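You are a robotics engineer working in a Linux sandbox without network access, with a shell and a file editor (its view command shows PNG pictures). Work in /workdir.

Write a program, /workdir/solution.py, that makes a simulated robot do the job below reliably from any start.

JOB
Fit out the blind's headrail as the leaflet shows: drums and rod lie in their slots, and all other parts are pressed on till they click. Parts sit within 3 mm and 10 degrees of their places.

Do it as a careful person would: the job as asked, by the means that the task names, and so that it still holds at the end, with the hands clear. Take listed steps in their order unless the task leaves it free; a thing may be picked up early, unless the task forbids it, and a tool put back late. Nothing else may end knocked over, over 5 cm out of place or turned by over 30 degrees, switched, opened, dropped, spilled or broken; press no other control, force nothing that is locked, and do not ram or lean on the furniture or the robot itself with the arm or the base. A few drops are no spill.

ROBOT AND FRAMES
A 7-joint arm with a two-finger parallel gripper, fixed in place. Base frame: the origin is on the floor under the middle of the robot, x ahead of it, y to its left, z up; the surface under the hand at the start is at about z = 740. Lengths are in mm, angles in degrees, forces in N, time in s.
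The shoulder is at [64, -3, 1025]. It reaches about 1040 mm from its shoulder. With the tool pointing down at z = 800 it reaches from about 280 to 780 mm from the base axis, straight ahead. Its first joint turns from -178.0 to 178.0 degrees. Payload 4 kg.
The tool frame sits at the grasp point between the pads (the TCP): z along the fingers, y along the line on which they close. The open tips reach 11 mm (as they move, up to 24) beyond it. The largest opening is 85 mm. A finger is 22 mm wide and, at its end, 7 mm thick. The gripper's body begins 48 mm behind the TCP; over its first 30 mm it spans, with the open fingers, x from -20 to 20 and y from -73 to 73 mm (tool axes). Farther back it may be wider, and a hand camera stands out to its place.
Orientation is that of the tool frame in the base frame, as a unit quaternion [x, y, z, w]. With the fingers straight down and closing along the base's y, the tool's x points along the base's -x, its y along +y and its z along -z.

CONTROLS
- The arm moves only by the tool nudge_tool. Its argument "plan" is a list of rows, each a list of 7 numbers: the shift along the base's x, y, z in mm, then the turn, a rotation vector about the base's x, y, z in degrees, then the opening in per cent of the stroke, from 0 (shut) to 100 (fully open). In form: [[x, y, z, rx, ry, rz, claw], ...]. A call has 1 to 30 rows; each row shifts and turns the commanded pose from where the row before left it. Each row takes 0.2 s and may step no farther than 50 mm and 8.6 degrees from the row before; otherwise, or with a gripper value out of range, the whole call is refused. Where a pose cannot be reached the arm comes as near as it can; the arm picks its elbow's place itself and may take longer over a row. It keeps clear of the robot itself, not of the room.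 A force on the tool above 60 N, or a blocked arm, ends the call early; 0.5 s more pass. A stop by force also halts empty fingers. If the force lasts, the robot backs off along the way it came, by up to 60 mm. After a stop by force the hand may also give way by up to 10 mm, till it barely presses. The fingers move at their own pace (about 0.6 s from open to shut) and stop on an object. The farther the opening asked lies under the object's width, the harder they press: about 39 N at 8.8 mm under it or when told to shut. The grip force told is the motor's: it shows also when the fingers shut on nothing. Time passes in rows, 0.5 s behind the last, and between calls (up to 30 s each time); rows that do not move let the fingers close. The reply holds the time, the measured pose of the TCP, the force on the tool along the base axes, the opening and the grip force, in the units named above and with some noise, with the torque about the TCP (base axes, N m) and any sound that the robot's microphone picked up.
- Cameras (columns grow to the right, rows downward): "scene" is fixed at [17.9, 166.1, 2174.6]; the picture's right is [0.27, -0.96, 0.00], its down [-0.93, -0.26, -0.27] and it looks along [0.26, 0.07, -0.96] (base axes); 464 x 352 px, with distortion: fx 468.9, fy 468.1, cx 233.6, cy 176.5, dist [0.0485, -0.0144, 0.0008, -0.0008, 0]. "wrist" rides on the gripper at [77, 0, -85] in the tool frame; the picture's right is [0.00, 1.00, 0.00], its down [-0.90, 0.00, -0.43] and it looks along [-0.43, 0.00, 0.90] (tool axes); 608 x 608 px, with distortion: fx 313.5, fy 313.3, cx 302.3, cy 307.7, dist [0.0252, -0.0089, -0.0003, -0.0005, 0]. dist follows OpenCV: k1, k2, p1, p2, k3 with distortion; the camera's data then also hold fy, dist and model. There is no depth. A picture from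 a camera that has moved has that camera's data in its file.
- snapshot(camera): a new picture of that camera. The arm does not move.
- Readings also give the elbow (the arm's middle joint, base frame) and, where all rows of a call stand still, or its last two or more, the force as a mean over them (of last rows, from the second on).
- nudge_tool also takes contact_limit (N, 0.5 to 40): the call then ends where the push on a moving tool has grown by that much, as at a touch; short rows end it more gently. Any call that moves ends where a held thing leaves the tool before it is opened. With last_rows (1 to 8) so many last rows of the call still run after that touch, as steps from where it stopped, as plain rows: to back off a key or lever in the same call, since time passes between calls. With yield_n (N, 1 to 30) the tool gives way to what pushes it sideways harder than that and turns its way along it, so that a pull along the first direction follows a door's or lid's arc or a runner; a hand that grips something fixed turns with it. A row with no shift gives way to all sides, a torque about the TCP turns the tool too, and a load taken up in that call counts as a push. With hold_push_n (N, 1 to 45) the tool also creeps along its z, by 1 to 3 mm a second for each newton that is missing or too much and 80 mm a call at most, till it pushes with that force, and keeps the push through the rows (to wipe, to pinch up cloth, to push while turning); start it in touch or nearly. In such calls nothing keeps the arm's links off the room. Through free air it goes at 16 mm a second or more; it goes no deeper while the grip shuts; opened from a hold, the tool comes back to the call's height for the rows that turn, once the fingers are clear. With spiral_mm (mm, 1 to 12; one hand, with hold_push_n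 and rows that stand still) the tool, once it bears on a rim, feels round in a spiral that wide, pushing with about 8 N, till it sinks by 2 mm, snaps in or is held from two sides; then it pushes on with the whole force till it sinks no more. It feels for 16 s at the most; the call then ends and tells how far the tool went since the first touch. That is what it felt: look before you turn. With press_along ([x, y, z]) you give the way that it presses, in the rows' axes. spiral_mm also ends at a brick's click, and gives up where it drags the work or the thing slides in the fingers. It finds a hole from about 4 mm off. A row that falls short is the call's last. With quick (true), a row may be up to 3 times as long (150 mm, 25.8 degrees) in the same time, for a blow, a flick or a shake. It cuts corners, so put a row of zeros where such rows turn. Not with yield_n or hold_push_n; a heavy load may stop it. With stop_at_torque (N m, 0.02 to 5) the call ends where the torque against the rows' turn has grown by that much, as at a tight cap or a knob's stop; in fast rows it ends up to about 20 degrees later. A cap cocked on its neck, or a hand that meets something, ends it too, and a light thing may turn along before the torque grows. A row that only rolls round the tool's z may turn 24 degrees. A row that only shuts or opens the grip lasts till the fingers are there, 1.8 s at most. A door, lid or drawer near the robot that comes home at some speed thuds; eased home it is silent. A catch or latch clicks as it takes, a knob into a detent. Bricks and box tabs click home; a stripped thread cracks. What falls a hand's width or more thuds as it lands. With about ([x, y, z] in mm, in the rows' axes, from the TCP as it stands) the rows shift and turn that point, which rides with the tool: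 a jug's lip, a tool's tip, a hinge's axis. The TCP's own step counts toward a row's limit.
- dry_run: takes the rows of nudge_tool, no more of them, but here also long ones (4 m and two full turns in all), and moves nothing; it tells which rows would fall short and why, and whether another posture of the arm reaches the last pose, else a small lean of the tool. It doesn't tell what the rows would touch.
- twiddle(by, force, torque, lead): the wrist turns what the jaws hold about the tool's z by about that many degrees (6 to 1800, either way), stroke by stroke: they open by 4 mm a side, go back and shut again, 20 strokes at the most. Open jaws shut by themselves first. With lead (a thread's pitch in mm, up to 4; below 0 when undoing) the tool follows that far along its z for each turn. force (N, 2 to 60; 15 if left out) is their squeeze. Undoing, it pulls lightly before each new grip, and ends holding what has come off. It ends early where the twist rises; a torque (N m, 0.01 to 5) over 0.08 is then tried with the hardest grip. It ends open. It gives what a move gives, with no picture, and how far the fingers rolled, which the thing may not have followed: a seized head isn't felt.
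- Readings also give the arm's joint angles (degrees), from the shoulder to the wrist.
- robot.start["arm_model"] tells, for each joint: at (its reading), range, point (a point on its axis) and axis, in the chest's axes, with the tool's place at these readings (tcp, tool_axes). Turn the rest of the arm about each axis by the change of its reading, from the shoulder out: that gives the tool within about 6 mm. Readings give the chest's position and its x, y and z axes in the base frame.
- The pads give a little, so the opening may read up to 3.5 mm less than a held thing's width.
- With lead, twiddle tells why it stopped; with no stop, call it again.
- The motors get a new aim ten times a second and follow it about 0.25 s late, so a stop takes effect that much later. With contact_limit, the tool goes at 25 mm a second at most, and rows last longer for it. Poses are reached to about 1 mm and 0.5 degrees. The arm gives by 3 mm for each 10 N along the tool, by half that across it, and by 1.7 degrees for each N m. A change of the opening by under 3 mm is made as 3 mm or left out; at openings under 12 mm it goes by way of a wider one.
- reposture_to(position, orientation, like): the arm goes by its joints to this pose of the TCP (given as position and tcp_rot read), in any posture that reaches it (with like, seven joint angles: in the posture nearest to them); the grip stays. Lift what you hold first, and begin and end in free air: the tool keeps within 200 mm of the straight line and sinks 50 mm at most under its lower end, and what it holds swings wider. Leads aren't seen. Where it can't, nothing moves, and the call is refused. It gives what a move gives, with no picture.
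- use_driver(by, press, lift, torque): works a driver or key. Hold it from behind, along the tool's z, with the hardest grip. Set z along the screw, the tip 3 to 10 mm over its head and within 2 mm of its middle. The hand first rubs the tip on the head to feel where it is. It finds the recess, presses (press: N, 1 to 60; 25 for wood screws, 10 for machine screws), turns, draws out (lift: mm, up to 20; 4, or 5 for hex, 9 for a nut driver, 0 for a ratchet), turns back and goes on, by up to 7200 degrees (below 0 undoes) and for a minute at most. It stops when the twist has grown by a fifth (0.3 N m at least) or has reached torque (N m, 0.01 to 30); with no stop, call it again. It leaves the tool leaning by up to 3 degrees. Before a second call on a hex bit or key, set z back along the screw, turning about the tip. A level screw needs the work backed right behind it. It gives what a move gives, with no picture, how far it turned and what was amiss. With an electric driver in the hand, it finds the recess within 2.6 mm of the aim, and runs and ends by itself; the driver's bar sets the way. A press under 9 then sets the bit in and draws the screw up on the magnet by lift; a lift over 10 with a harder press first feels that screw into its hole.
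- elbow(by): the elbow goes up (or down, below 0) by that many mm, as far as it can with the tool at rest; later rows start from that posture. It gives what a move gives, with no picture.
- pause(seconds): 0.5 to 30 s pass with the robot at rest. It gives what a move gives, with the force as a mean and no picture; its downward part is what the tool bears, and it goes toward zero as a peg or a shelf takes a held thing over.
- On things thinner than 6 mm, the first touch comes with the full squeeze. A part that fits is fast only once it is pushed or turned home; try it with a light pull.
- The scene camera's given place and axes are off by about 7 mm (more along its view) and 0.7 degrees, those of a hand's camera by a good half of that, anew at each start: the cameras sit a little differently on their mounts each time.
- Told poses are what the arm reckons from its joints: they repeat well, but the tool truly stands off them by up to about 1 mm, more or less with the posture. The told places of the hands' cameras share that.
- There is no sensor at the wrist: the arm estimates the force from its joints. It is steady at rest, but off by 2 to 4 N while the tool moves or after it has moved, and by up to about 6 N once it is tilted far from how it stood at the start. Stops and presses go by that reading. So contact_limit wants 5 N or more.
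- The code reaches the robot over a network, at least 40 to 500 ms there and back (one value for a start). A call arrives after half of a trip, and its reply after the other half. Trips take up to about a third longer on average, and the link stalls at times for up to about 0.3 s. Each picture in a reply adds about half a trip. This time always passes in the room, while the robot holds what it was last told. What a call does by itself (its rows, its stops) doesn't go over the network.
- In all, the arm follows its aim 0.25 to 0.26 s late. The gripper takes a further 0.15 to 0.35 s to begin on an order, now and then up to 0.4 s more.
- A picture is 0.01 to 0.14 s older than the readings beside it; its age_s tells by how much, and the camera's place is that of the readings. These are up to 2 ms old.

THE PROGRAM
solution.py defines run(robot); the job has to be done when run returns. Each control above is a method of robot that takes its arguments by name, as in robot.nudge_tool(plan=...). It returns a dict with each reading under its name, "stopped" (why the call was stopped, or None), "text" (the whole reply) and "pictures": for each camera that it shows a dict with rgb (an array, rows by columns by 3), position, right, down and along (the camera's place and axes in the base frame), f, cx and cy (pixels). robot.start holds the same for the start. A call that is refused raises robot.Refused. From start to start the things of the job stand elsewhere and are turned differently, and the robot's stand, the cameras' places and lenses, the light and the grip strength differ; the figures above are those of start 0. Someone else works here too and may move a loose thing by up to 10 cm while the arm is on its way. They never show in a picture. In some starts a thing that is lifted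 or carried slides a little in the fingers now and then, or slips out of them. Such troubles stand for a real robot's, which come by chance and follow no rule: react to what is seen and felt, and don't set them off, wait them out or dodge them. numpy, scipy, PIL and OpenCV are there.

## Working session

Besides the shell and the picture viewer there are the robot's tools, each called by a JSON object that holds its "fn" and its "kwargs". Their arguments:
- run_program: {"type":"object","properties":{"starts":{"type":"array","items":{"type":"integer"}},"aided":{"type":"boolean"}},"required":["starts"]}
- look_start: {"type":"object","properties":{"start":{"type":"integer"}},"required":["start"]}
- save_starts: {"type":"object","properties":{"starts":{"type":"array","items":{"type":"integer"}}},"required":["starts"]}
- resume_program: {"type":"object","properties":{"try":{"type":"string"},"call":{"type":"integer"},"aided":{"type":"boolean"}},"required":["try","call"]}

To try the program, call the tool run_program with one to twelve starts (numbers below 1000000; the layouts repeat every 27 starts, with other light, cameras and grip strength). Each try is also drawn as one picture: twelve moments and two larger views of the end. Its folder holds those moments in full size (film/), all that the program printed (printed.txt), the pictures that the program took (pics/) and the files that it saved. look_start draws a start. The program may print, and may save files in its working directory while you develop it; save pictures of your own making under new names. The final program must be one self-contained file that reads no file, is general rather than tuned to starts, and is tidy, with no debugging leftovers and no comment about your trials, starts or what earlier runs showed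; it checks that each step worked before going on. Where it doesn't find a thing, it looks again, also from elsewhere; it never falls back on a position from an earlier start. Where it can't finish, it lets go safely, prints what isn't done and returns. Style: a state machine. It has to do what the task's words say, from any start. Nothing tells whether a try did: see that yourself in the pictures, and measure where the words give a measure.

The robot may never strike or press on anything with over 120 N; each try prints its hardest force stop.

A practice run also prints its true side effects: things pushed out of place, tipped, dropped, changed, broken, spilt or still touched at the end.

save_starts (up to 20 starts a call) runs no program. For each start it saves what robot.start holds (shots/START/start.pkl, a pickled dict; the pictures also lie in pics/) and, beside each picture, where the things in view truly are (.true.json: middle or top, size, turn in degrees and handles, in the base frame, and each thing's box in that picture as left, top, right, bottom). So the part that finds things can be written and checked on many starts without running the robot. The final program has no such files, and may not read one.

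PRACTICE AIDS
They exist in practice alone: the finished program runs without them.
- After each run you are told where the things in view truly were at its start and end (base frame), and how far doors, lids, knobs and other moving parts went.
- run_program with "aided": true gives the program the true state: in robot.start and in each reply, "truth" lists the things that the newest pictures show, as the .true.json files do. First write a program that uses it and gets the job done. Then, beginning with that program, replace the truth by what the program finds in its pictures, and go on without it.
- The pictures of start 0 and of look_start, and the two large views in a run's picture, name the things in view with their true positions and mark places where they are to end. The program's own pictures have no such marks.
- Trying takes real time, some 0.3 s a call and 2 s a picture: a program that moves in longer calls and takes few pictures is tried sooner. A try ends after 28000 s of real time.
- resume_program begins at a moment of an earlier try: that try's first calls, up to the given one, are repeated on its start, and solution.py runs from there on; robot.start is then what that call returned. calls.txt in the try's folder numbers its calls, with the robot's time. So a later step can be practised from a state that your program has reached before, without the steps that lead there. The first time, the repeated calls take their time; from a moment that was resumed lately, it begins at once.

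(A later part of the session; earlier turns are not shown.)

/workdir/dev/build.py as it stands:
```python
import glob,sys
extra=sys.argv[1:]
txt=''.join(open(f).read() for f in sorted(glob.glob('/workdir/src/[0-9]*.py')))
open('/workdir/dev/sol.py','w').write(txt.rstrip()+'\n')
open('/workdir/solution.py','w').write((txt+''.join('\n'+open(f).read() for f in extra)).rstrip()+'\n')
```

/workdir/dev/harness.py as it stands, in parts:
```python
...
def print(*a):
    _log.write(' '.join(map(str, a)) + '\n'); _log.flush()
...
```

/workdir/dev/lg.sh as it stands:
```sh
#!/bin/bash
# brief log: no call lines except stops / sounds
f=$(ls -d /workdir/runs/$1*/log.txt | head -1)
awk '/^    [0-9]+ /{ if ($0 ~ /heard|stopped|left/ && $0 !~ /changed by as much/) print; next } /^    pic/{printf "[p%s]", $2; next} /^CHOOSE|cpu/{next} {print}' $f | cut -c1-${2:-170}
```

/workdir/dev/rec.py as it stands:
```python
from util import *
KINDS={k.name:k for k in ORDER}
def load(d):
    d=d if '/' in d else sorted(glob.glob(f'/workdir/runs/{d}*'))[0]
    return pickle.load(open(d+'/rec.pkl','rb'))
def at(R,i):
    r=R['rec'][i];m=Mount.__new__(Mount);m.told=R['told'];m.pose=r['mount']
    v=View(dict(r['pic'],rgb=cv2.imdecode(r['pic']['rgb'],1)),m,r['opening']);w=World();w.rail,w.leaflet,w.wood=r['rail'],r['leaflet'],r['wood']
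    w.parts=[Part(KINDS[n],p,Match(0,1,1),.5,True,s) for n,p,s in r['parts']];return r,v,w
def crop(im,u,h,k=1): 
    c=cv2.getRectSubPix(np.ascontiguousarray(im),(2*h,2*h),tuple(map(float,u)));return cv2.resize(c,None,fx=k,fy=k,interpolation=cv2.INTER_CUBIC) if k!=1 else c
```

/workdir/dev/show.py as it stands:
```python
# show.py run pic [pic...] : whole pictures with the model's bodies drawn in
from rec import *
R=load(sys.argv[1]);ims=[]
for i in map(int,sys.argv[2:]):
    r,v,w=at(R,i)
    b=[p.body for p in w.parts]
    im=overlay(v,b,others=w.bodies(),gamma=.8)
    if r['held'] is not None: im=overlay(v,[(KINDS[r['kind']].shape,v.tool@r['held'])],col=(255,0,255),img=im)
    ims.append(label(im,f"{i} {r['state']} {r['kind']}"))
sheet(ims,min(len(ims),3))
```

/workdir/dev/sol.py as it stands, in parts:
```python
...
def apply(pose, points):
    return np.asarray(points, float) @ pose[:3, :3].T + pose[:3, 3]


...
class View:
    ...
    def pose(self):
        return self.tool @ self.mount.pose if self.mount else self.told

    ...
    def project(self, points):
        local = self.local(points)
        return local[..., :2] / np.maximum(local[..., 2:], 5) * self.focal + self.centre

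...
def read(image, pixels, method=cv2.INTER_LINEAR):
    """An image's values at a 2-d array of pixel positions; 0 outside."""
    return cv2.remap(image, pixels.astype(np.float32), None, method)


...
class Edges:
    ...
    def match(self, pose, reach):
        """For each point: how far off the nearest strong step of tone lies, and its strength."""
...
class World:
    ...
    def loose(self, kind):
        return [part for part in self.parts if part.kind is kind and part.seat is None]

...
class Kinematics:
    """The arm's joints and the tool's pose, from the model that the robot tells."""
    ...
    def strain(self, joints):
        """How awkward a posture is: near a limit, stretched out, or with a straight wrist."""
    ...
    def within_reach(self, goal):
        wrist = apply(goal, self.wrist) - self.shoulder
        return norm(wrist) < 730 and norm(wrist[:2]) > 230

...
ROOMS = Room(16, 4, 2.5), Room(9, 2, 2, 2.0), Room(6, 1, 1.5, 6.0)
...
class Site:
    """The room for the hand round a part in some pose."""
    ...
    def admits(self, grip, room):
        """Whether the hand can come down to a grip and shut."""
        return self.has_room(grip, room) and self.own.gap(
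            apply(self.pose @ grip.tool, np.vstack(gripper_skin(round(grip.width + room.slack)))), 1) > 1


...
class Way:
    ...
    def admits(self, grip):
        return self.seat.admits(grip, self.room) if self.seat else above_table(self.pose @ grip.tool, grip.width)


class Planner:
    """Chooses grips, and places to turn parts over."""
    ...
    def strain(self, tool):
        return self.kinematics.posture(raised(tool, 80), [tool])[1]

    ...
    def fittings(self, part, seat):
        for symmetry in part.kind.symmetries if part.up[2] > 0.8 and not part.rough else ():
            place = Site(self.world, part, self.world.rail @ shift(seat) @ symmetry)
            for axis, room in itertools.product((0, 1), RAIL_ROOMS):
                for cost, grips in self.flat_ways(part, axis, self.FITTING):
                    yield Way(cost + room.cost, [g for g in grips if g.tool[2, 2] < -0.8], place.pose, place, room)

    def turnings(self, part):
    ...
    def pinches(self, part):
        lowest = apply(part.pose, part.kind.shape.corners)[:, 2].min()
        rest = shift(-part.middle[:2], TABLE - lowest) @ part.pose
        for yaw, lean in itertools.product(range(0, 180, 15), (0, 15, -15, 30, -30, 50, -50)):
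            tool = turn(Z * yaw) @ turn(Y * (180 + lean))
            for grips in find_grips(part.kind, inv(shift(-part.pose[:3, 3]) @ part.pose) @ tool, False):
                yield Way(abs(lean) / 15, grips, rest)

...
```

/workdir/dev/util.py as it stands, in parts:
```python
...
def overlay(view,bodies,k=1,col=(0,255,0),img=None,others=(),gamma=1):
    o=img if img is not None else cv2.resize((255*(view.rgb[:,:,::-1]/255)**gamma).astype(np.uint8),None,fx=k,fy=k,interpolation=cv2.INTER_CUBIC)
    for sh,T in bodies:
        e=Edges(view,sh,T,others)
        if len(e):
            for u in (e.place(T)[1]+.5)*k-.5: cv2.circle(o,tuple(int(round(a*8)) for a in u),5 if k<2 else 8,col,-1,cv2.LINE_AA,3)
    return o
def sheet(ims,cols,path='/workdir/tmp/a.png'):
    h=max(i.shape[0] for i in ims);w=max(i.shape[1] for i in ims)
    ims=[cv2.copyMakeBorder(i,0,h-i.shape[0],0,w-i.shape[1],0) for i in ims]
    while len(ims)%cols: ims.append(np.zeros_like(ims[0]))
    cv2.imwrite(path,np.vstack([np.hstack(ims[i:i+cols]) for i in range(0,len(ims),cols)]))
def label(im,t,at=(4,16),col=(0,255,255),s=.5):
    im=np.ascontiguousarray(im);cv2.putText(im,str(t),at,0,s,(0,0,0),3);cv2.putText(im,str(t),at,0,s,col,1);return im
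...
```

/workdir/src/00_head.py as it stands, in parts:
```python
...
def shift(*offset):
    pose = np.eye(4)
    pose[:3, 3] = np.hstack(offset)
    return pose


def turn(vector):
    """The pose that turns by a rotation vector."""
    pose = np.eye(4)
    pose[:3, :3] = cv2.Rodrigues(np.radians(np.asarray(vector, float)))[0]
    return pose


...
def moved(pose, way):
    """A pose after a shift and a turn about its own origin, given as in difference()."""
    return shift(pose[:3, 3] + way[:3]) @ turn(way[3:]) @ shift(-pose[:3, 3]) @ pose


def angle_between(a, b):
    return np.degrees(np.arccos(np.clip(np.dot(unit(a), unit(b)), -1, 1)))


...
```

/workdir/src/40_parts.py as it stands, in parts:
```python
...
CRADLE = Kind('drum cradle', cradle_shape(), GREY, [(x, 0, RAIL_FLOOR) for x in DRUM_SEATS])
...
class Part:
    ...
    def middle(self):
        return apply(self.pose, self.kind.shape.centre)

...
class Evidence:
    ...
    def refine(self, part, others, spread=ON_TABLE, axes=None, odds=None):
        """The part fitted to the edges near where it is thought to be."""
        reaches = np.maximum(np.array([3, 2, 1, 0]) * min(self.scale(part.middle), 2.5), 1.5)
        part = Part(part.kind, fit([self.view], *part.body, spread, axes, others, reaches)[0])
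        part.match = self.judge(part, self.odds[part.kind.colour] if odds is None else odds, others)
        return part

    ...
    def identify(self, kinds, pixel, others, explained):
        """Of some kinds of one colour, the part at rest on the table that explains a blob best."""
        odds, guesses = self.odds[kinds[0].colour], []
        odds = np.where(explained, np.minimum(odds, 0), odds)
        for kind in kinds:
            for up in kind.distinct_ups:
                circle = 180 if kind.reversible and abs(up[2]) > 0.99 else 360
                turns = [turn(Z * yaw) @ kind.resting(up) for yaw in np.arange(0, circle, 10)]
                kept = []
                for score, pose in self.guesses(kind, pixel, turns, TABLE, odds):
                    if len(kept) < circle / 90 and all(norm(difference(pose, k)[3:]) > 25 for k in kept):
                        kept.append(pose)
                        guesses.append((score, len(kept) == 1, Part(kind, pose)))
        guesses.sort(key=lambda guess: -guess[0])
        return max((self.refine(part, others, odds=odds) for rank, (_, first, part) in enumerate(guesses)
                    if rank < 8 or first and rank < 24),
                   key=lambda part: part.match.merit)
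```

View /workdir/tmp/a.png

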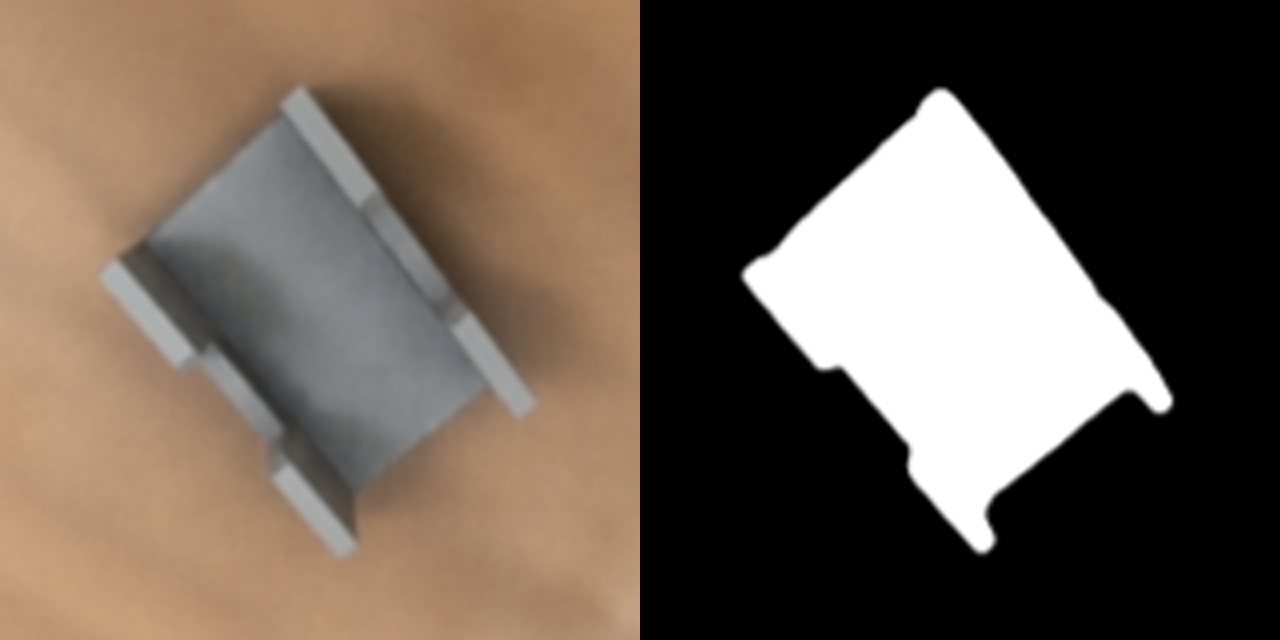

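```bash
cd /workdir; python3 - <<'E'
def sub(f,a,b,n=1):
    s=open(f).read(); assert a in s,(f,a); open(f,'w').write(s.replace(a,b,n))
f='src/40_parts.py'
sub(f,'''        return max((self.refine(part, others, odds=odds) for rank, (_, first, part) in enumerate(guesses)
                    if rank < 8 or first and rank < 24),
                   key=lambda part: part.match.merit)''','''        parts = sorted((self.refine(part, others, odds=odds) for rank, (_, first, part) in enumerate(guesses)
                        if rank < 8 or first and rank < 24), key=lambda part: -part.match.merit)
        parts += [self.refine(Part(part.kind, turned(part.pose, Z * yaw, part.middle)), others, odds=odds)
                  for part in parts[:3] for yaw in (-5, 5)]
        return max(parts, key=lambda part: part.match.merit)''')
sub('src/00_head.py','''def angle_between(a, b):''','''def turned(pose, vector, point):
    """A pose after a turn about a point."""
    return shift(point) @ turn(vector) @ shift(-point) @ pose


def angle_between(a, b):''')
sub('src/00_head.py',"    return shift(pose[:3, 3] + way[:3]) @ turn(way[3:]) @ shift(-pose[:3, 3]) @ pose","    return shift(way[:3]) @ turned(pose, way[3:], pose[:3, 3])")
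E
python3 dev/build.py dev/harness.py; cd dev; cat > t32.py <<'E'
from rec import *
R=load('019_start114')
r,v,w=at(R,21);p=min(w.loose(CRADLE),key=lambda p:norm(p.middle[:2]-[346,753]))
w.footings=[q.middle for q in w.parts]
K=Kinematics(R['start']);pl=Planner(w,K);site=Site(w,p,p.pose)
for name,ways in(('fit',pl.fittings(p,(155,0,18))),('turn',pl.turnings(p)),('pinch',pl.pinches(p))):
    t=time.time();ways=list(ways);n=0
    for way in ways:
        ok=[g for g in way.grips if way.admits(g) and site.admits(g,ROOMS[-1])]
        if ok:
            T=p.pose@ok[0].tool;print(name,len(way.grips),len(ok),'lean %.0f'%angle_between(T[:3,2],-Z),(inv(w.leaflet)@T)[:3,2].round(1),(inv(w.leaflet)@T)[:3,0].round(1),'strain',pl.strain(T),K.within_reach(T))
    print(name,len(ways),sum(len(x.grips) for x in ways),time.time()-t)
E
python3 t32.py
```

```text
fit 112 49744 6.063671112060547
turn 397 34 lean 0 [-0. -0. -1.] [-1. -0.  0.] strain inf False
turn 355 113 lean 15 [ 0.3  0.  -1. ] [-1.  -0.  -0.3] strain inf False
turn 292 91 lean 30 [ 0.5  0.  -0.9] [0.9 0.  0.5] strain inf False
turn 292 113 lean 30 [ 0.5  0.  -0.9] [-0.9 -0.  -0.5] strain inf False
turn 289 127 lean 45 [ 0.7  0.  -0.7] [0.7 0.  0.7] strain inf False
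turn 289 46 lean 45 [ 0.7  0.  -0.7] [-0.7 -0.  -0.7] strain inf False
turn 311 129 lean 60 [ 0.9  0.  -0.5] [0.5 0.  0.9] strain inf False
turn 36 14388 1.9993739128112793
pinch 153 7 lean 15 [ 0.2 -0.1 -1. ] [ 0.8 -0.5  0.3] strain inf False
pinch 153 12 lean 15 [ 0.2 -0.1 -1. ] [-0.8  0.5 -0.3] strain inf False
pinch 124 8 lean 30 [ 0.4 -0.2 -0.9] [ 0.8 -0.4  0.5] strain inf False
pinch 124 8 lean 30 [ 0.4 -0.2 -0.9] [-0.8  0.4 -0.5] strain inf False
pinch 109 24 lean 50 [ 0.7 -0.4 -0.6] [ 0.6 -0.3  0.8] strain inf False
pinch 109 6 lean 50 [ 0.7 -0.4 -0.6] [-0.6  0.3 -0.8] strain inf False
pinch 131 38 lean 15 [ 0.3 -0.1 -1. ] [ 0.9 -0.2  0.3] strain inf False
pinch 131 54 lean 15 [ 0.3 -0.1 -1. ] [-0.9  0.2 -0.3] strain inf False
pinch 142 70 lean 30 [ 0.5 -0.1 -0.9] [ 0.8 -0.2  0.5] strain inf False
pinch 142 71 lean 30 [ 0.5 -0.1 -0.9] [-0.8  0.2 -0.5] strain inf False
pinch 109 67 lean 50 [ 0.7 -0.2 -0.6] [ 0.6 -0.2  0.8] strain inf False
pinch 109 2 lean 50 [ 0.7 -0.2 -0.6] [-0.6  0.2 -0.8] strain inf False
pinch 365 14 lean 0 [-0. -0. -1.] [-1. -0.  0.] strain inf False
pinch 371 135 lean 15 [ 0.3  0.  -1. ] [-1.  -0.  -0.3] strain inf False
pinch 365 120 lean 30 [ 0.5  0.  -0.9] [0.9 0.  0.5] strain inf False
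pinch 365 151 lean 30 [ 0.5  0.  -0.9] [-0.9 -0.  -0.5] strain inf False
pinch 357 166 lean 50 [ 0.8  0.  -0.6] [0.6 0.  0.8] strain inf False
pinch 357 5 lean 50 [ 0.8  0.  -0.6] [-0.6 -0.  -0.8] strain inf False
pinch 121 53 lean 15 [ 0.2  0.1 -1. ] [-0.9 -0.3 -0.3] strain inf False
pinch 141 11 lean 30 [ 0.5  0.1 -0.9] [0.8 0.2 0.5] strain inf False
pinch 141 60 lean 30 [ 0.5  0.1 -0.9] [-0.8 -0.2 -0.5] strain inf False
pinch 97 56 lean 50 [ 0.7  0.2 -0.6] [0.6 0.2 0.8] strain inf False
pinch 97 1 lean 50 [ 0.7  0.2 -0.6] [-0.6 -0.2 -0.8] strain inf False
pinch 175 14 lean 0 [-0. -0. -1.] [-0.9 -0.5  0. ] strain inf False
pinch 169 17 lean 15 [ 0.2  0.1 -1. ] [-0.8 -0.5 -0.3] strain inf False
pinch 142 13 lean 30 [ 0.4  0.3 -0.9] [0.7 0.4 0.5] strain inf False
pinch 142 14 lean 30 [ 0.4  0.3 -0.9] [-0.7 -0.4 -0.5] strain inf False
pinch 123 23 lean 50 [ 0.7  0.4 -0.6] [0.6 0.3 0.8] strain inf False
pinch 123 5 lean 50 [ 0.7  0.4 -0.6] [-0.6 -0.3 -0.8] strain inf False
pinch 168 25478 5.973847389221191
```

```bash
cd /workdir; sed -n '292,306p;490,640p' runs/019_start112/log.txt | grep -v "0.0 0.0 0.0 0.0 0.0 0.0\] c0" | cut -c1-150 | head -120
```

```text
  plan seat axis [-1.0 -0.0 0.0] lean 0>0 tip [0.0 -0.0 11.3] w31.8 slack 16 flat edges 0.78 path 17
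GRASP t=466 cord lock (223.5, 0, 18)
    205 [-0.0 0.1 0.0 0.1 -0.0 0.7] c56 -> [600.6 225.7 835.3] F[0.4 -0.7 -0.5] o47.9 
    206 [0.1 0.0 -22.4 0.0 -0.0 0.1] c56 -> [601.0 225.8 812.4] F[0.3 0.3 1.1] o47.9 
    207 [-0.0 -0.0 -38.3 0.0 -0.0 -0.1] c56 -> [600.9 226.3 775.1] F[1.2 0.7 1.1] o47.9 
    209 [0.0 0.0 3.0 0.0 0.0 0.0] c0 -> [600.7 225.9 778.4] F[-0.1 0.4 0.9] o32.0 
    210 [0.0 0.0 3.0 0.0 0.0 0.0] c0 -> [600.6 226.0 781.3] F[-0.4 0.0 0.8] o32.0 
    211 [0.0 0.0 68.0 0.0 0.0 0.0] c0 -> [600.7 225.6 848.8] F[0.9 0.4 0.3] o0.0 stopped in row 6: the held thing left the tool; the commanded pose is
cord lock: it slipped out of the fingers
RECOVER t=480 cord lock (223.5, 0, 18)
    214 [-35.7 -17.2 79.6 0.1 0.0 -7.5] c0 -> [564.6 208.8 928.6] F[0.8 1.0 0.9] o0.0 
    pic 39
CHOOSE t=727 tilt rod (-12.5, 0, 36.5)
APPROACH t=727 tilt rod (-12.5, 0, 36.5)
    339 [0.0 0.0 0.0 0.0 0.0 0.0] c26 -> [554.2 98.5 875.6] F[-0.3 -1.3 1.4] o22.4 
    340 [48.2 -156.8 -37.7 0.1 -0.1 -102.1] c26 -> [602.8 -59.2 837.6] F[1.2 0.6 -0.1] o22.4 
    pic 62
  plan seat axis [0.0 1.0 0.0] lean 0>0 tip [22.0 0.0 -1.5] w5.9 slack 16 flat edges 0.68 path 5
GRASP t=737 tilt rod (-12.5, 0, 36.5)
    342 [-0.4 1.2 0.0 0.1 0.1 -0.0] c26 -> [602.5 -57.4 837.8] F[0.9 0.1 -0.6] o22.4 
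    343 [-0.0 -0.2 -46.1 0.0 0.0 -0.1] c26 -> [602.7 -58.0 792.3] F[0.4 0.0 0.2] o22.4 
    344 [-0.1 -0.0 -13.5 -0.0 0.1 -0.0] c26 -> [602.5 -57.7 778.5] F[0.0 0.8 1.3] o22.4 
    346 [0.0 0.0 3.0 0.0 0.0 0.0] c0 -> [603.1 -58.4 780.7] F[0.1 0.8 -0.2] o6.1 
    347 [0.0 0.0 3.0 0.0 0.0 0.0] c0 -> [602.8 -57.9 783.8] F[0.4 0.5 -1.3] o6.1 
    348 [0.0 0.0 53.8 0.0 0.0 0.0] c0 -> [602.6 -57.5 838.9] F[1.1 -0.6 -0.4] o6.1 
CARRY t=748 tilt rod (-12.5, 0, 36.5)
    349 [-107.0 12.6 12.0 0.0 0.1 -0.1] c0 -> [494.9 -44.7 849.9] F[0.1 0.3 -1.3] o6.1 
    pic 63
  track [0.0 0.0 -0.1 -0.0 0.0 0.0] edges 0.67 colour -0.25
LINE_UP t=750 tilt rod (-12.5, 0, 36.5)
    351 [0.6 -0.4 0.0 -0.1 -0.0 -0.1] c0 -> [496.0 -45.7 850.6] F[0.0 0.1 -1.2] o6.1 
    352 [-0.1 0.2 -17.0 -0.1 0.0 -0.0] c0 -> [496.1 -45.6 833.5] F[-0.4 -0.2 -1.0] o6.1 
    pic 64
  track [-0.0 0.0 -0.1 0.0 -0.0 -0.0] edges 0.68 colour -0.09
  rail [-0.4 -0.5 -0.4 0.0 0.0 -0.0]
    354 [-0.6 0.6 0.0 -0.0 -0.0 -0.1] c0 -> [495.3 -44.9 833.4] F[-0.4 -0.5 -0.9] o6.1 
    355 [-0.0 0.0 -0.3 -0.0 0.0 -0.1] c0 -> [495.4 -44.8 832.8] F[0.1 0.0 -1.5] o6.1 
    pic 65
  track [-10.2 -0.1 -2.0 -0.0 -8.4 -0.0] edges 0.74 colour -0.22
tilt rod: it has moved in the fingers
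RECOVER t=756 tilt rod (-12.5, 0, 36.5)
    357 [0.0 0.0 46.5 0.0 0.0 0.0] c0 -> [495.3 -44.9 879.6] F[0.1 0.7 -1.9] o6.1 
    pic 66
  track [-0.1 -0.0 0.1 -0.0 0.0 0.0] edges 0.71 colour -0.19
CARRY t=759 tilt rod (-12.5, 0, 36.5)
    359 [0.3 2.3 -34.8 -8.4 -0.1 0.2] c0 -> [495.8 -42.1 845.0] F[0.9 2.3 0.7] o6.1 
    pic 67
  track [-0.0 0.0 0.0 0.0 0.0 -0.1] edges 0.66 colour -0.15
    361 [107.0 -12.6 -6.1 -0.0 0.1 -0.1] c0 -> [548.6 -45.9 833.5] F[-18.1 -6.7 1.9] o11.2 stopped in row 6: the arm was blocked; the commanded pose i
tilt rod: the hand cannot get to where it is to go
RECOVER t=766 tilt rod (-12.5, 0, 36.5)
    363 [0.0 0.0 10.2 0.0 0.0 0.0] c0 -> [558.9 -41.3 845.2] F[-0.6 0.6 -2.2] o6.1 
    pic 68
  track [0.1 0.3 -0.1 -0.0 0.1 0.2] edges 0.81 colour 0.52
CARRY t=767 tilt rod (-12.5, 0, 36.5)
    365 [51.0 -10.4 -5.4 -2.9 -8.8 -0.4] c0 -> [609.7 -51.6 839.9] F[0.6 -0.7 0.0] o6.1 
    366 repo -> [609.9 -29.4 903.3] F[0.9 0.3 -0.5] o6.1 
    367 repo -> [602.2 -55.0 838.1] F[-0.2 0.3 -1.0] o6.1 
    pic 69
  track [-0.0 -0.0 0.0 -0.0 0.1 0.1] edges 0.77 colour 0.56
    369 [-0.1 0.0 0.0 -0.0 0.0 0.1] c0 -> [602.2 -54.9 838.2] F[-0.2 0.2 -1.2] o6.1 
    pic 70
  track [-0.0 0.0 0.1 0.0 0.1 0.0] edges 0.79 colour 0.56
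    371 [0.2 -0.0 0.2 0.0 -0.1 -0.0] c0 -> [603.0 -54.3 839.0] F[0.0 0.4 -1.4] o6.1 
    pic 71
  track [-0.1 0.0 0.1 0.0 0.1 0.0] edges 0.78 colour 0.51
    373 [-0.1 -0.2 -0.1 0.0 -0.1 -0.0] c0 -> [603.0 -54.4 839.0] F[0.0 0.4 -1.1] o6.1 
    pic 72
  track [-0.1 0.0 0.1 0.0 0.0 0.0] edges 0.77 colour 0.54
tilt rod: it keeps moving in the fingers
RECOVER t=780 tilt rod (-12.5, 0, 36.5)
    pic 73
  track [-0.1 0.0 0.1 0.0 0.0 -0.0] edges 0.78 colour 0.53
CARRY t=782 tilt rod (-12.5, 0, 36.5)
    377 [-0.1 -0.3 -0.1 0.0 -0.1 -0.0] c0 -> [602.2 -55.2 838.9] F[0.4 0.4 -0.4] o6.1 
    pic 74
  track [-0.1 -0.0 0.1 0.0 0.0 -0.0] edges 0.78 colour 0.51
    379 [0.2 0.1 -0.0 -0.1 0.2 -0.0] c0 -> [602.9 -55.7 838.2] F[0.1 -0.2 0.2] o6.1 
    pic 75
  track [-0.1 -0.0 0.1 0.0 0.0 0.0] edges 0.78 colour 0.51
    381 [-0.0 0.2 0.2 0.1 0.0 -0.0] c0 -> [603.5 -54.9 839.0] F[-0.2 -0.6 0.9] o6.1 
    pic 76
  track [-0.1 0.0 0.1 0.0 0.0 0.0] edges 0.78 colour 0.54
    383 [-0.2 -0.0 -0.1 0.1 0.0 -0.0] c0 -> [602.8 -55.1 839.4] F[1.1 0.0 -0.1] o6.1 
    pic 77
  track [-0.1 0.0 0.1 0.0 0.0 0.0] edges 0.78 colour 0.50
tilt rod: it keeps moving in the fingers
RECOVER t=791 tilt rod (-12.5, 0, 36.5)
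    pic 78
  track [-0.1 0.0 0.1 0.0 0.0 0.0] edges 0.78 colour 0.54
CARRY t=792 tilt rod (-12.5, 0, 36.5)
    387 [-0.0 0.1 -0.1 0.1 0.0 -0.0] c0 -> [602.8 -55.2 838.3] F[0.4 0.1 0.2] o6.1 
    pic 79
  track [-0.1 0.0 0.1 0.0 0.0 0.0] edges 0.79 colour 0.59
    389 [-0.0 0.1 0.1 -0.1 -0.1 0.0] c0 -> [602.9 -55.2 838.3] F[0.5 0.1 0.4] o6.1 
    pic 80
  track [-0.1 0.0 0.1 0.0 0.0 -0.0] edges 0.79 colour 0.54
    391 [-0.0 0.1 0.1 -0.1 -0.1 0.0] c0 -> [602.9 -55.1 839.0] F[-0.8 0.5 0.1] o6.1 
    pic 81
  track [-0.1 -0.0 0.1 0.0 0.0 -0.0] edges 0.77 colour 0.55
    393 [-0.0 0.1 -0.1 0.0 0.1 -0.0] c0 -> [602.9 -55.1 839.0] F[-0.7 0.5 0.1] o6.1 
    pic 82
  track [-0.0 -0.0 0.0 0.0 0.1 -0.0] edges 0.78 colour 0.56
tilt rod: it keeps moving in the fingers
RECOVER t=801 tilt rod (-12.5, 0, 36.5)
    pic 83
  track [-0.0 0.0 0.0 0.0 0.1 0.0] edges 0.78 colour 0.54
CARRY t=803 tilt rod (-12.5, 0, 36.5)
    397 [-0.1 0.1 -0.1 0.1 0.1 -0.0] c0 -> [602.9 -55.1 839.0] F[-0.7 0.4 0.1] o6.1 
    pic 84
  track [-0.0 -0.0 0.0 0.0 0.1 -0.0] edges 0.77 colour 0.56
    399 [-0.0 0.1 -0.1 0.0 0.1 -0.0] c0 -> [602.2 -54.6 838.9] F[0.2 0.8 -0.3] o6.1 
    pic 85
  track [-0.0 -0.0 0.0 -0.0 0.1 0.0] edges 0.79 colour 0.55
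    401 [0.2 -0.1 -0.0 0.0 0.1 -0.0] c0 -> [602.9 -54.7 838.7] F[0.2 0.3 -1.3] o6.1 
    pic 86
  track [-0.1 0.0 0.1 0.0 0.0 0.0] edges 0.78 colour 0.56
    403 [-0.0 -0.1 0.0 -0.0 -0.0 0.1] c0 -> [602.9 -54.7 838.6] F[0.0 0.3 -1.4] o6.1 
    pic 87
  track [-0.0 0.0 0.1 0.0 0.0 0.0] edges 0.77 colour 0.59
```

```bash
cd /workdir; bash dev/lg.sh 019_start112 130 | grep -n "" | sed -n '/tilt rod: it keeps/,/drum clip/p' | tail -28; cd dev; python3 show.py 019_start112 64 65 66 67 68 69
```

```text
186:[p91]  track [-0.0 -0.0 0.1 0.0 0.0 0.0] edges 0.78 colour 0.55
187:[p92]  track [-0.0 -0.0 0.1 0.0 0.0 0.0] edges 0.79 colour 0.54
188:tilt rod: it keeps moving in the fingers
189:RECOVER t=822 tilt rod (-12.5, 0, 36.5)
190:[p93]  track [-0.0 -0.0 0.0 0.0 0.1 -0.0] edges 0.78 colour 0.53
191:CARRY t=824 tilt rod (-12.5, 0, 36.5)
192:[p94]  track [-0.0 -0.0 0.0 0.0 0.1 0.0] edges 0.77 colour 0.55
193:[p95]  track [-0.0 0.0 0.0 0.0 0.1 -0.0] edges 0.76 colour 0.56
194:[p96]  track [-0.0 -0.0 0.1 0.0 0.0 0.0] edges 0.78 colour 0.52
195:SET_DOWN t=830 tilt rod (-12.5, 0, 36.5)
196:[p97]EXAMINE t=842 tilt rod (-12.5, 0, 36.5)
197:[p98][p99][p100]APPROACH t=854 tilt rod (-12.5, 0, 36.5)
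198:[p101]  plan seat axis [0.0 1.0 0.0] lean 0>0 tip [22.0 0.0 -1.5] w5.9 slack 16 flat edges 0.73 path 5
199:GRASP t=862 tilt rod (-12.5, 0, 36.5)
200:CARRY t=873 tilt rod (-12.5, 0, 36.5)
201:[p102]  track [0.0 0.1 -0.1 0.0 0.0 -0.0] edges 0.71 colour -0.37
202:LINE_UP t=875 tilt rod (-12.5, 0, 36.5)
203:[p103]  track [-0.0 -0.0 -0.1 -0.0 -0.0 -0.0] edges 0.72 colour -0.34
204:  rail [-0.8 -0.3 -0.4 0.0 0.0 -0.0]
205:[p104]  track [-0.0 -0.0 -0.1 -0.0 -0.0 -0.0] edges 0.72 colour -0.16
206:  rail [-0.7 -0.4 -0.6 0.0 0.0 -0.0]
207:INSERT t=884 tilt rod (-12.5, 0, 36.5)
208:VERIFY t=894 tilt rod (-12.5, 0, 36.5)
209:[p105][p106]  verify [0.5 1.1 0.4 -0.1 -0.0 0.1] support 0.46 350
210:  verify [-0.1 0.7 0.5 0.0 -0.0 -0.1] support 0.38 342
211:  verify [-0.4 -0.8 -1.9 0.2 -0.0 -0.2] support 0.35 338
212:  verify [0.2 -0.4 -0.2 -0.2 -0.0 0.1] support 0.28 341
213:EXAMINE t=908 drum clip (-155, 0, 35.3)
```

View /workdir/tmp/a.png

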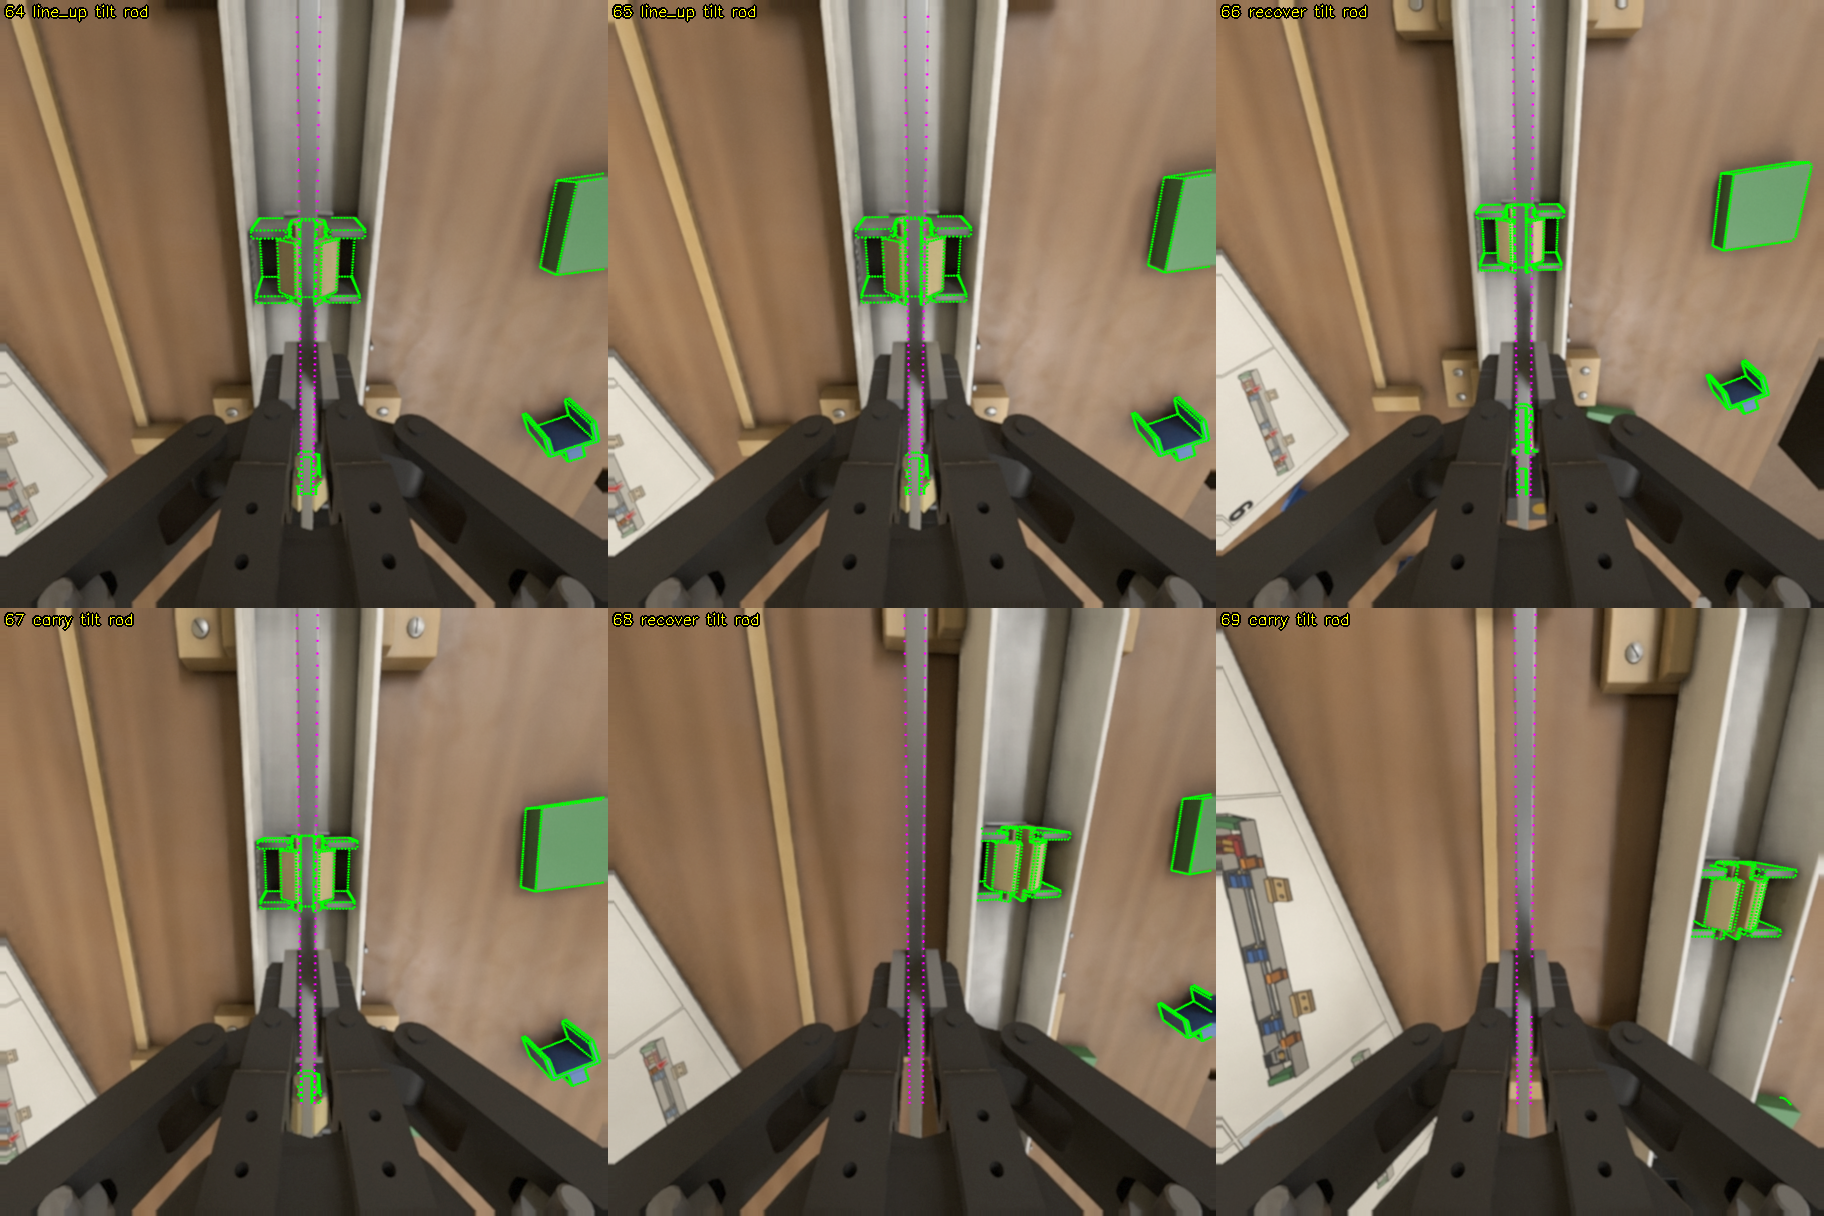

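```bash
cd /workdir; cat > dev/slides.sh <<'E'
#!/bin/bash
for f in /workdir/runs/$1*/log.txt; do awk -v f=$(basename $(dirname $f)) '/^    pic/{p=$2} /^[A-Z_]+ t=/{s=$1" "$3" "$4} /^  track/{l=$0; gsub(/[][]/,""); if ($2*$2+$4*$4>'${2:-9}' || $6*$6>'${3:-22}' || $9<0.5 && s !~ /ladder/ || $9<0.33) print f, "p" p, s, l} /left the tool/{print f, "p" p, s, substr($0,1,120)}' $f; done
E
bash dev/slides.sh 018; bash dev/slides.sh 019
```

```text
018_start1 p43 CARRY cord lock     232 [193.0 -66.1 7.5 0.1 0.1 -137.5] c0 -> [411.1 188.3 847.9] F[-1.4 -0.3 -2.7] o0.0 stopped in row 1: the held thi
018_start1 p69 CARRY ladder drum   track [-0.5 -0.2 -1.3 -0.1 -4.9 0.5] edges 0.54 colour 0.84
018_start2 p124 CARRY valance hook   track [-2.2 -0.0 2.8 0.0 -0.1 0.1] edges 0.68 colour -0.09
018_start6 p59 LINE_UP ladder drum   track [-0.6 0.2 -1.2 0.0 -5.1 -0.2] edges 0.52 colour 0.84
019_start111 p64 LINE_UP ladder drum   track [2.5 -0.1 -2.1 0.2 5.5 -0.1] edges 0.58 colour 0.79
019_start111 p92 CARRY drum clip   track [20.6 -0.0 8.5 0.1 92.2 -0.1] edges 0.79 colour 0.87
019_start111 p97 CARRY drum clip   track [1.5 -0.2 1.1 -0.1 5.5 0.1] edges 0.75 colour 0.67
019_start111 p122 CARRY drum clip   track [21.6 0.1 8.0 0.1 91.9 -0.0] edges 0.78 colour 0.87
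019_start112 p35 CARRY cord lock   track [-0.5 0.1 6.4 0.0 -0.5 0.2] edges 0.81 colour 0.40
019_start112 p38 GRASP cord lock     211 [0.0 0.0 68.0 0.0 0.0 0.0] c0 -> [600.7 225.6 848.8] F[0.9 0.4 0.3] o0.0 stopped in row 6: the held thing left t
019_start112 p65 LINE_UP tilt rod   track [-10.2 -0.1 -2.0 -0.0 -8.4 -0.0] edges 0.74 colour -0.22
019_start112 p113 CARRY drum clip   track [0.3 -0.1 1.1 -0.1 5.1 0.1] edges 0.76 colour 0.67
019_start112 p126 CARRY drum clip   track [0.5 -0.1 5.7 -0.2 4.1 0.2] edges 0.81 colour 0.70
019_start112 p169 CARRY valance hook     836 [64.1 313.7 14.4 -0.0 0.0 140.4] c0 -> [440.2 4.6 855.9] F[-1.1 0.5 0.6] o0.0 stopped in row 30: the held thing 
019_start115 p124 CARRY end brace   track [-11.1 -0.3 30.0 -0.1 90.1 0.2] edges 0.89 colour 0.56
019_start116 p50 CARRY ladder drum   track [-1.6 -0.0 -0.6 0.0 -6.2 0.0] edges 0.52 colour 0.86
019_start116 p112 CARRY end brace   track [-0.0 -0.0 4.2 0.2 0.5 -0.5] edges 0.79 colour 0.82
019_start117 p64 CARRY ladder drum   track [-1.9 -0.0 -0.5 -0.1 -4.8 0.3] edges 0.50 colour 0.86
019_start117 p65 LINE_UP ladder drum   track [2.3 0.2 -1.7 -0.2 5.6 0.1] edges 0.57 colour 0.85
019_start117 p100 CARRY drum clip   track [13.4 -0.1 17.9 -0.2 91.7 -0.0] edges 0.87 colour 0.81
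```

```bash
cd /workdir/dev; cat > t33.py <<'E'
# t33.py run:pic ... crops round the held part (raw and with overlay after tracking)
from rec import *
ims=[]
for a in sys.argv[1:]:
    run,i=a.split(':');i=int(i);R=load(run);r,v,w=at(R,i)
    if r['held'] is None:
        k=KINDS[r['kind']];p=min([q for q in w.parts if q.kind is k],key=lambda q:norm(v.project(q.middle)-[304,260]));T=p.pose
    else: k=KINDS[r['kind']];T=v.tool@r['held']
    u=v.project(apply(T,k.shape.centre));o=overlay(v,[(k.shape,T)],k=3,gamma=.8)
    raw=cv2.resize((255*(v.rgb[:,:,::-1]/255)**.8).astype(np.uint8),None,fx=3,fy=3,interpolation=cv2.INTER_CUBIC)
    ims.append(np.vstack([label(crop(raw,u*3,200),a+' '+r['state']),crop(o,u*3,200)]))
sheet(ims,min(len(ims),4))
E
python3 t33.py 019_start111:91 019_start111:92 019_start111:93 019_start115:123 019_start115:124 019_start115:125 019_start117:99 019_start117:100; cd ..; bash dev/lg.sh 019_start111 150 | grep -B4 -A12 "p92\]"; bash dev/lg.sh 019_start115 150 | grep -B12 -A12 "p124\]"
```

```text
[p90]APPROACH t=1009 drum clip (-155, 0, 35.3)
[p91]  plan table axis [-1.0 -0.0 0.0] lean 25>65 tip [0.0 -2.5 20.0] w23.8 slack 16 flat edges 0.58 path 13
GRASP t=1019 drum clip (-155, 0, 35.3)
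CARRY t=1029 drum clip (-155, 0, 35.3)
[p92]  track [20.6 -0.0 8.5 0.1 92.2 -0.1] edges 0.79 colour 0.87
[p93]  track [-1.3 -0.1 0.6 0.1 -2.2 -0.0] edges 0.83 colour 0.87
SET_DOWN t=1039 drum clip (-155, 0, 35.3)
[p94]EXAMINE t=1052 drum clip (-155, 0, 35.3)
[p95]APPROACH t=1057 drum clip (-155, 0, 35.3)
[p96]  plan seat axis [0.0 1.0 0.0] lean 0>0 tip [-0.0 0.0 22.2] w11.8 slack 16 flat edges 0.80 path 8
GRASP t=1062 drum clip (-155, 0, 35.3)
CARRY t=1072 drum clip (-155, 0, 35.3)
[p97]  track [1.5 -0.2 1.1 -0.1 5.5 0.1] edges 0.75 colour 0.67
LINE_UP t=1076 drum clip (-155, 0, 35.3)
[p98]  track [0.2 -0.1 -0.2 -0.0 0.1 0.1] edges 0.70 colour 0.67
  rail [-0.1 -0.3 -0.0 0.0 -0.0 -0.0]
INSERT t=1082 drum clip (-155, 0, 35.3)
LINE_UP t=1271 end brace (-269, 0, 18)
[p121]  track [0.1 0.0 -0.1 0.0 0.1 0.1] edges 0.77 colour 0.80
  rail [1.3 -0.4 -0.8 -0.0 -0.0 -0.0]
INSERT t=1277 end brace (-269, 0, 18)
    653 [0.0 0.0 -2.0 0.0 0.0 0.0] c0 -> [643.6 189.3 802.8] F[-7.8 1.3 16.2] o13.9  heard: snap
VERIFY t=1294 end brace (-269, 0, 18)
[p122]  rail [0.8 -0.2 -0.3 0.0 -0.0 -0.0]
  verify [0.6 0.2 1.2 -0.3 -0.7 0.1] support 0.95 100
APPROACH t=1294 end brace (269, 0, 18)
[p123]  plan table axis [-1.0 0.0 0.0] lean 25>65 tip [0.0 -6.6 25.9] w13.8 slack 16 flat edges 0.72 path 10
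GRASP t=1304 end brace (269, 0, 18)
CARRY t=1314 end brace (269, 0, 18)
[p124]  track [-11.1 -0.3 30.0 -0.1 90.1 0.2] edges 0.89 colour 0.56
[p125]  track [0.0 0.4 -0.4 0.0 -0.8 -0.3] edges 0.85 colour 0.78
SET_DOWN t=1326 end brace (269, 0, 18)
[p126]EXAMINE t=1337 end brace (269, 0, 18)
[p127]APPROACH t=1342 end brace (269, 0, 18)
[p128]  plan table axis [1.0 0.0 0.0] lean 25>65 tip [0.0 -0.6 14.5] w13.8 slack 16 flat edges 0.91 path 10
GRASP t=1349 end brace (269, 0, 18)
CARRY t=1360 end brace (269, 0, 18)
[p129]  track [-0.2 -0.3 -0.0 0.0 0.2 0.1] edges 0.88 colour 0.60
SET_DOWN t=1365 end brace (269, 0, 18)
[p130]EXAMINE t=1376 end brace (269, 0, 18)
[p131]APPROACH t=1382 end brace (269, 0, 18)
[p132]  plan seat axis [1.0 0.0 0.0] lean 0>0 tip [0.0 0.0 22.1] w13.8 slack 16 flat edges 0.82 path 11
```

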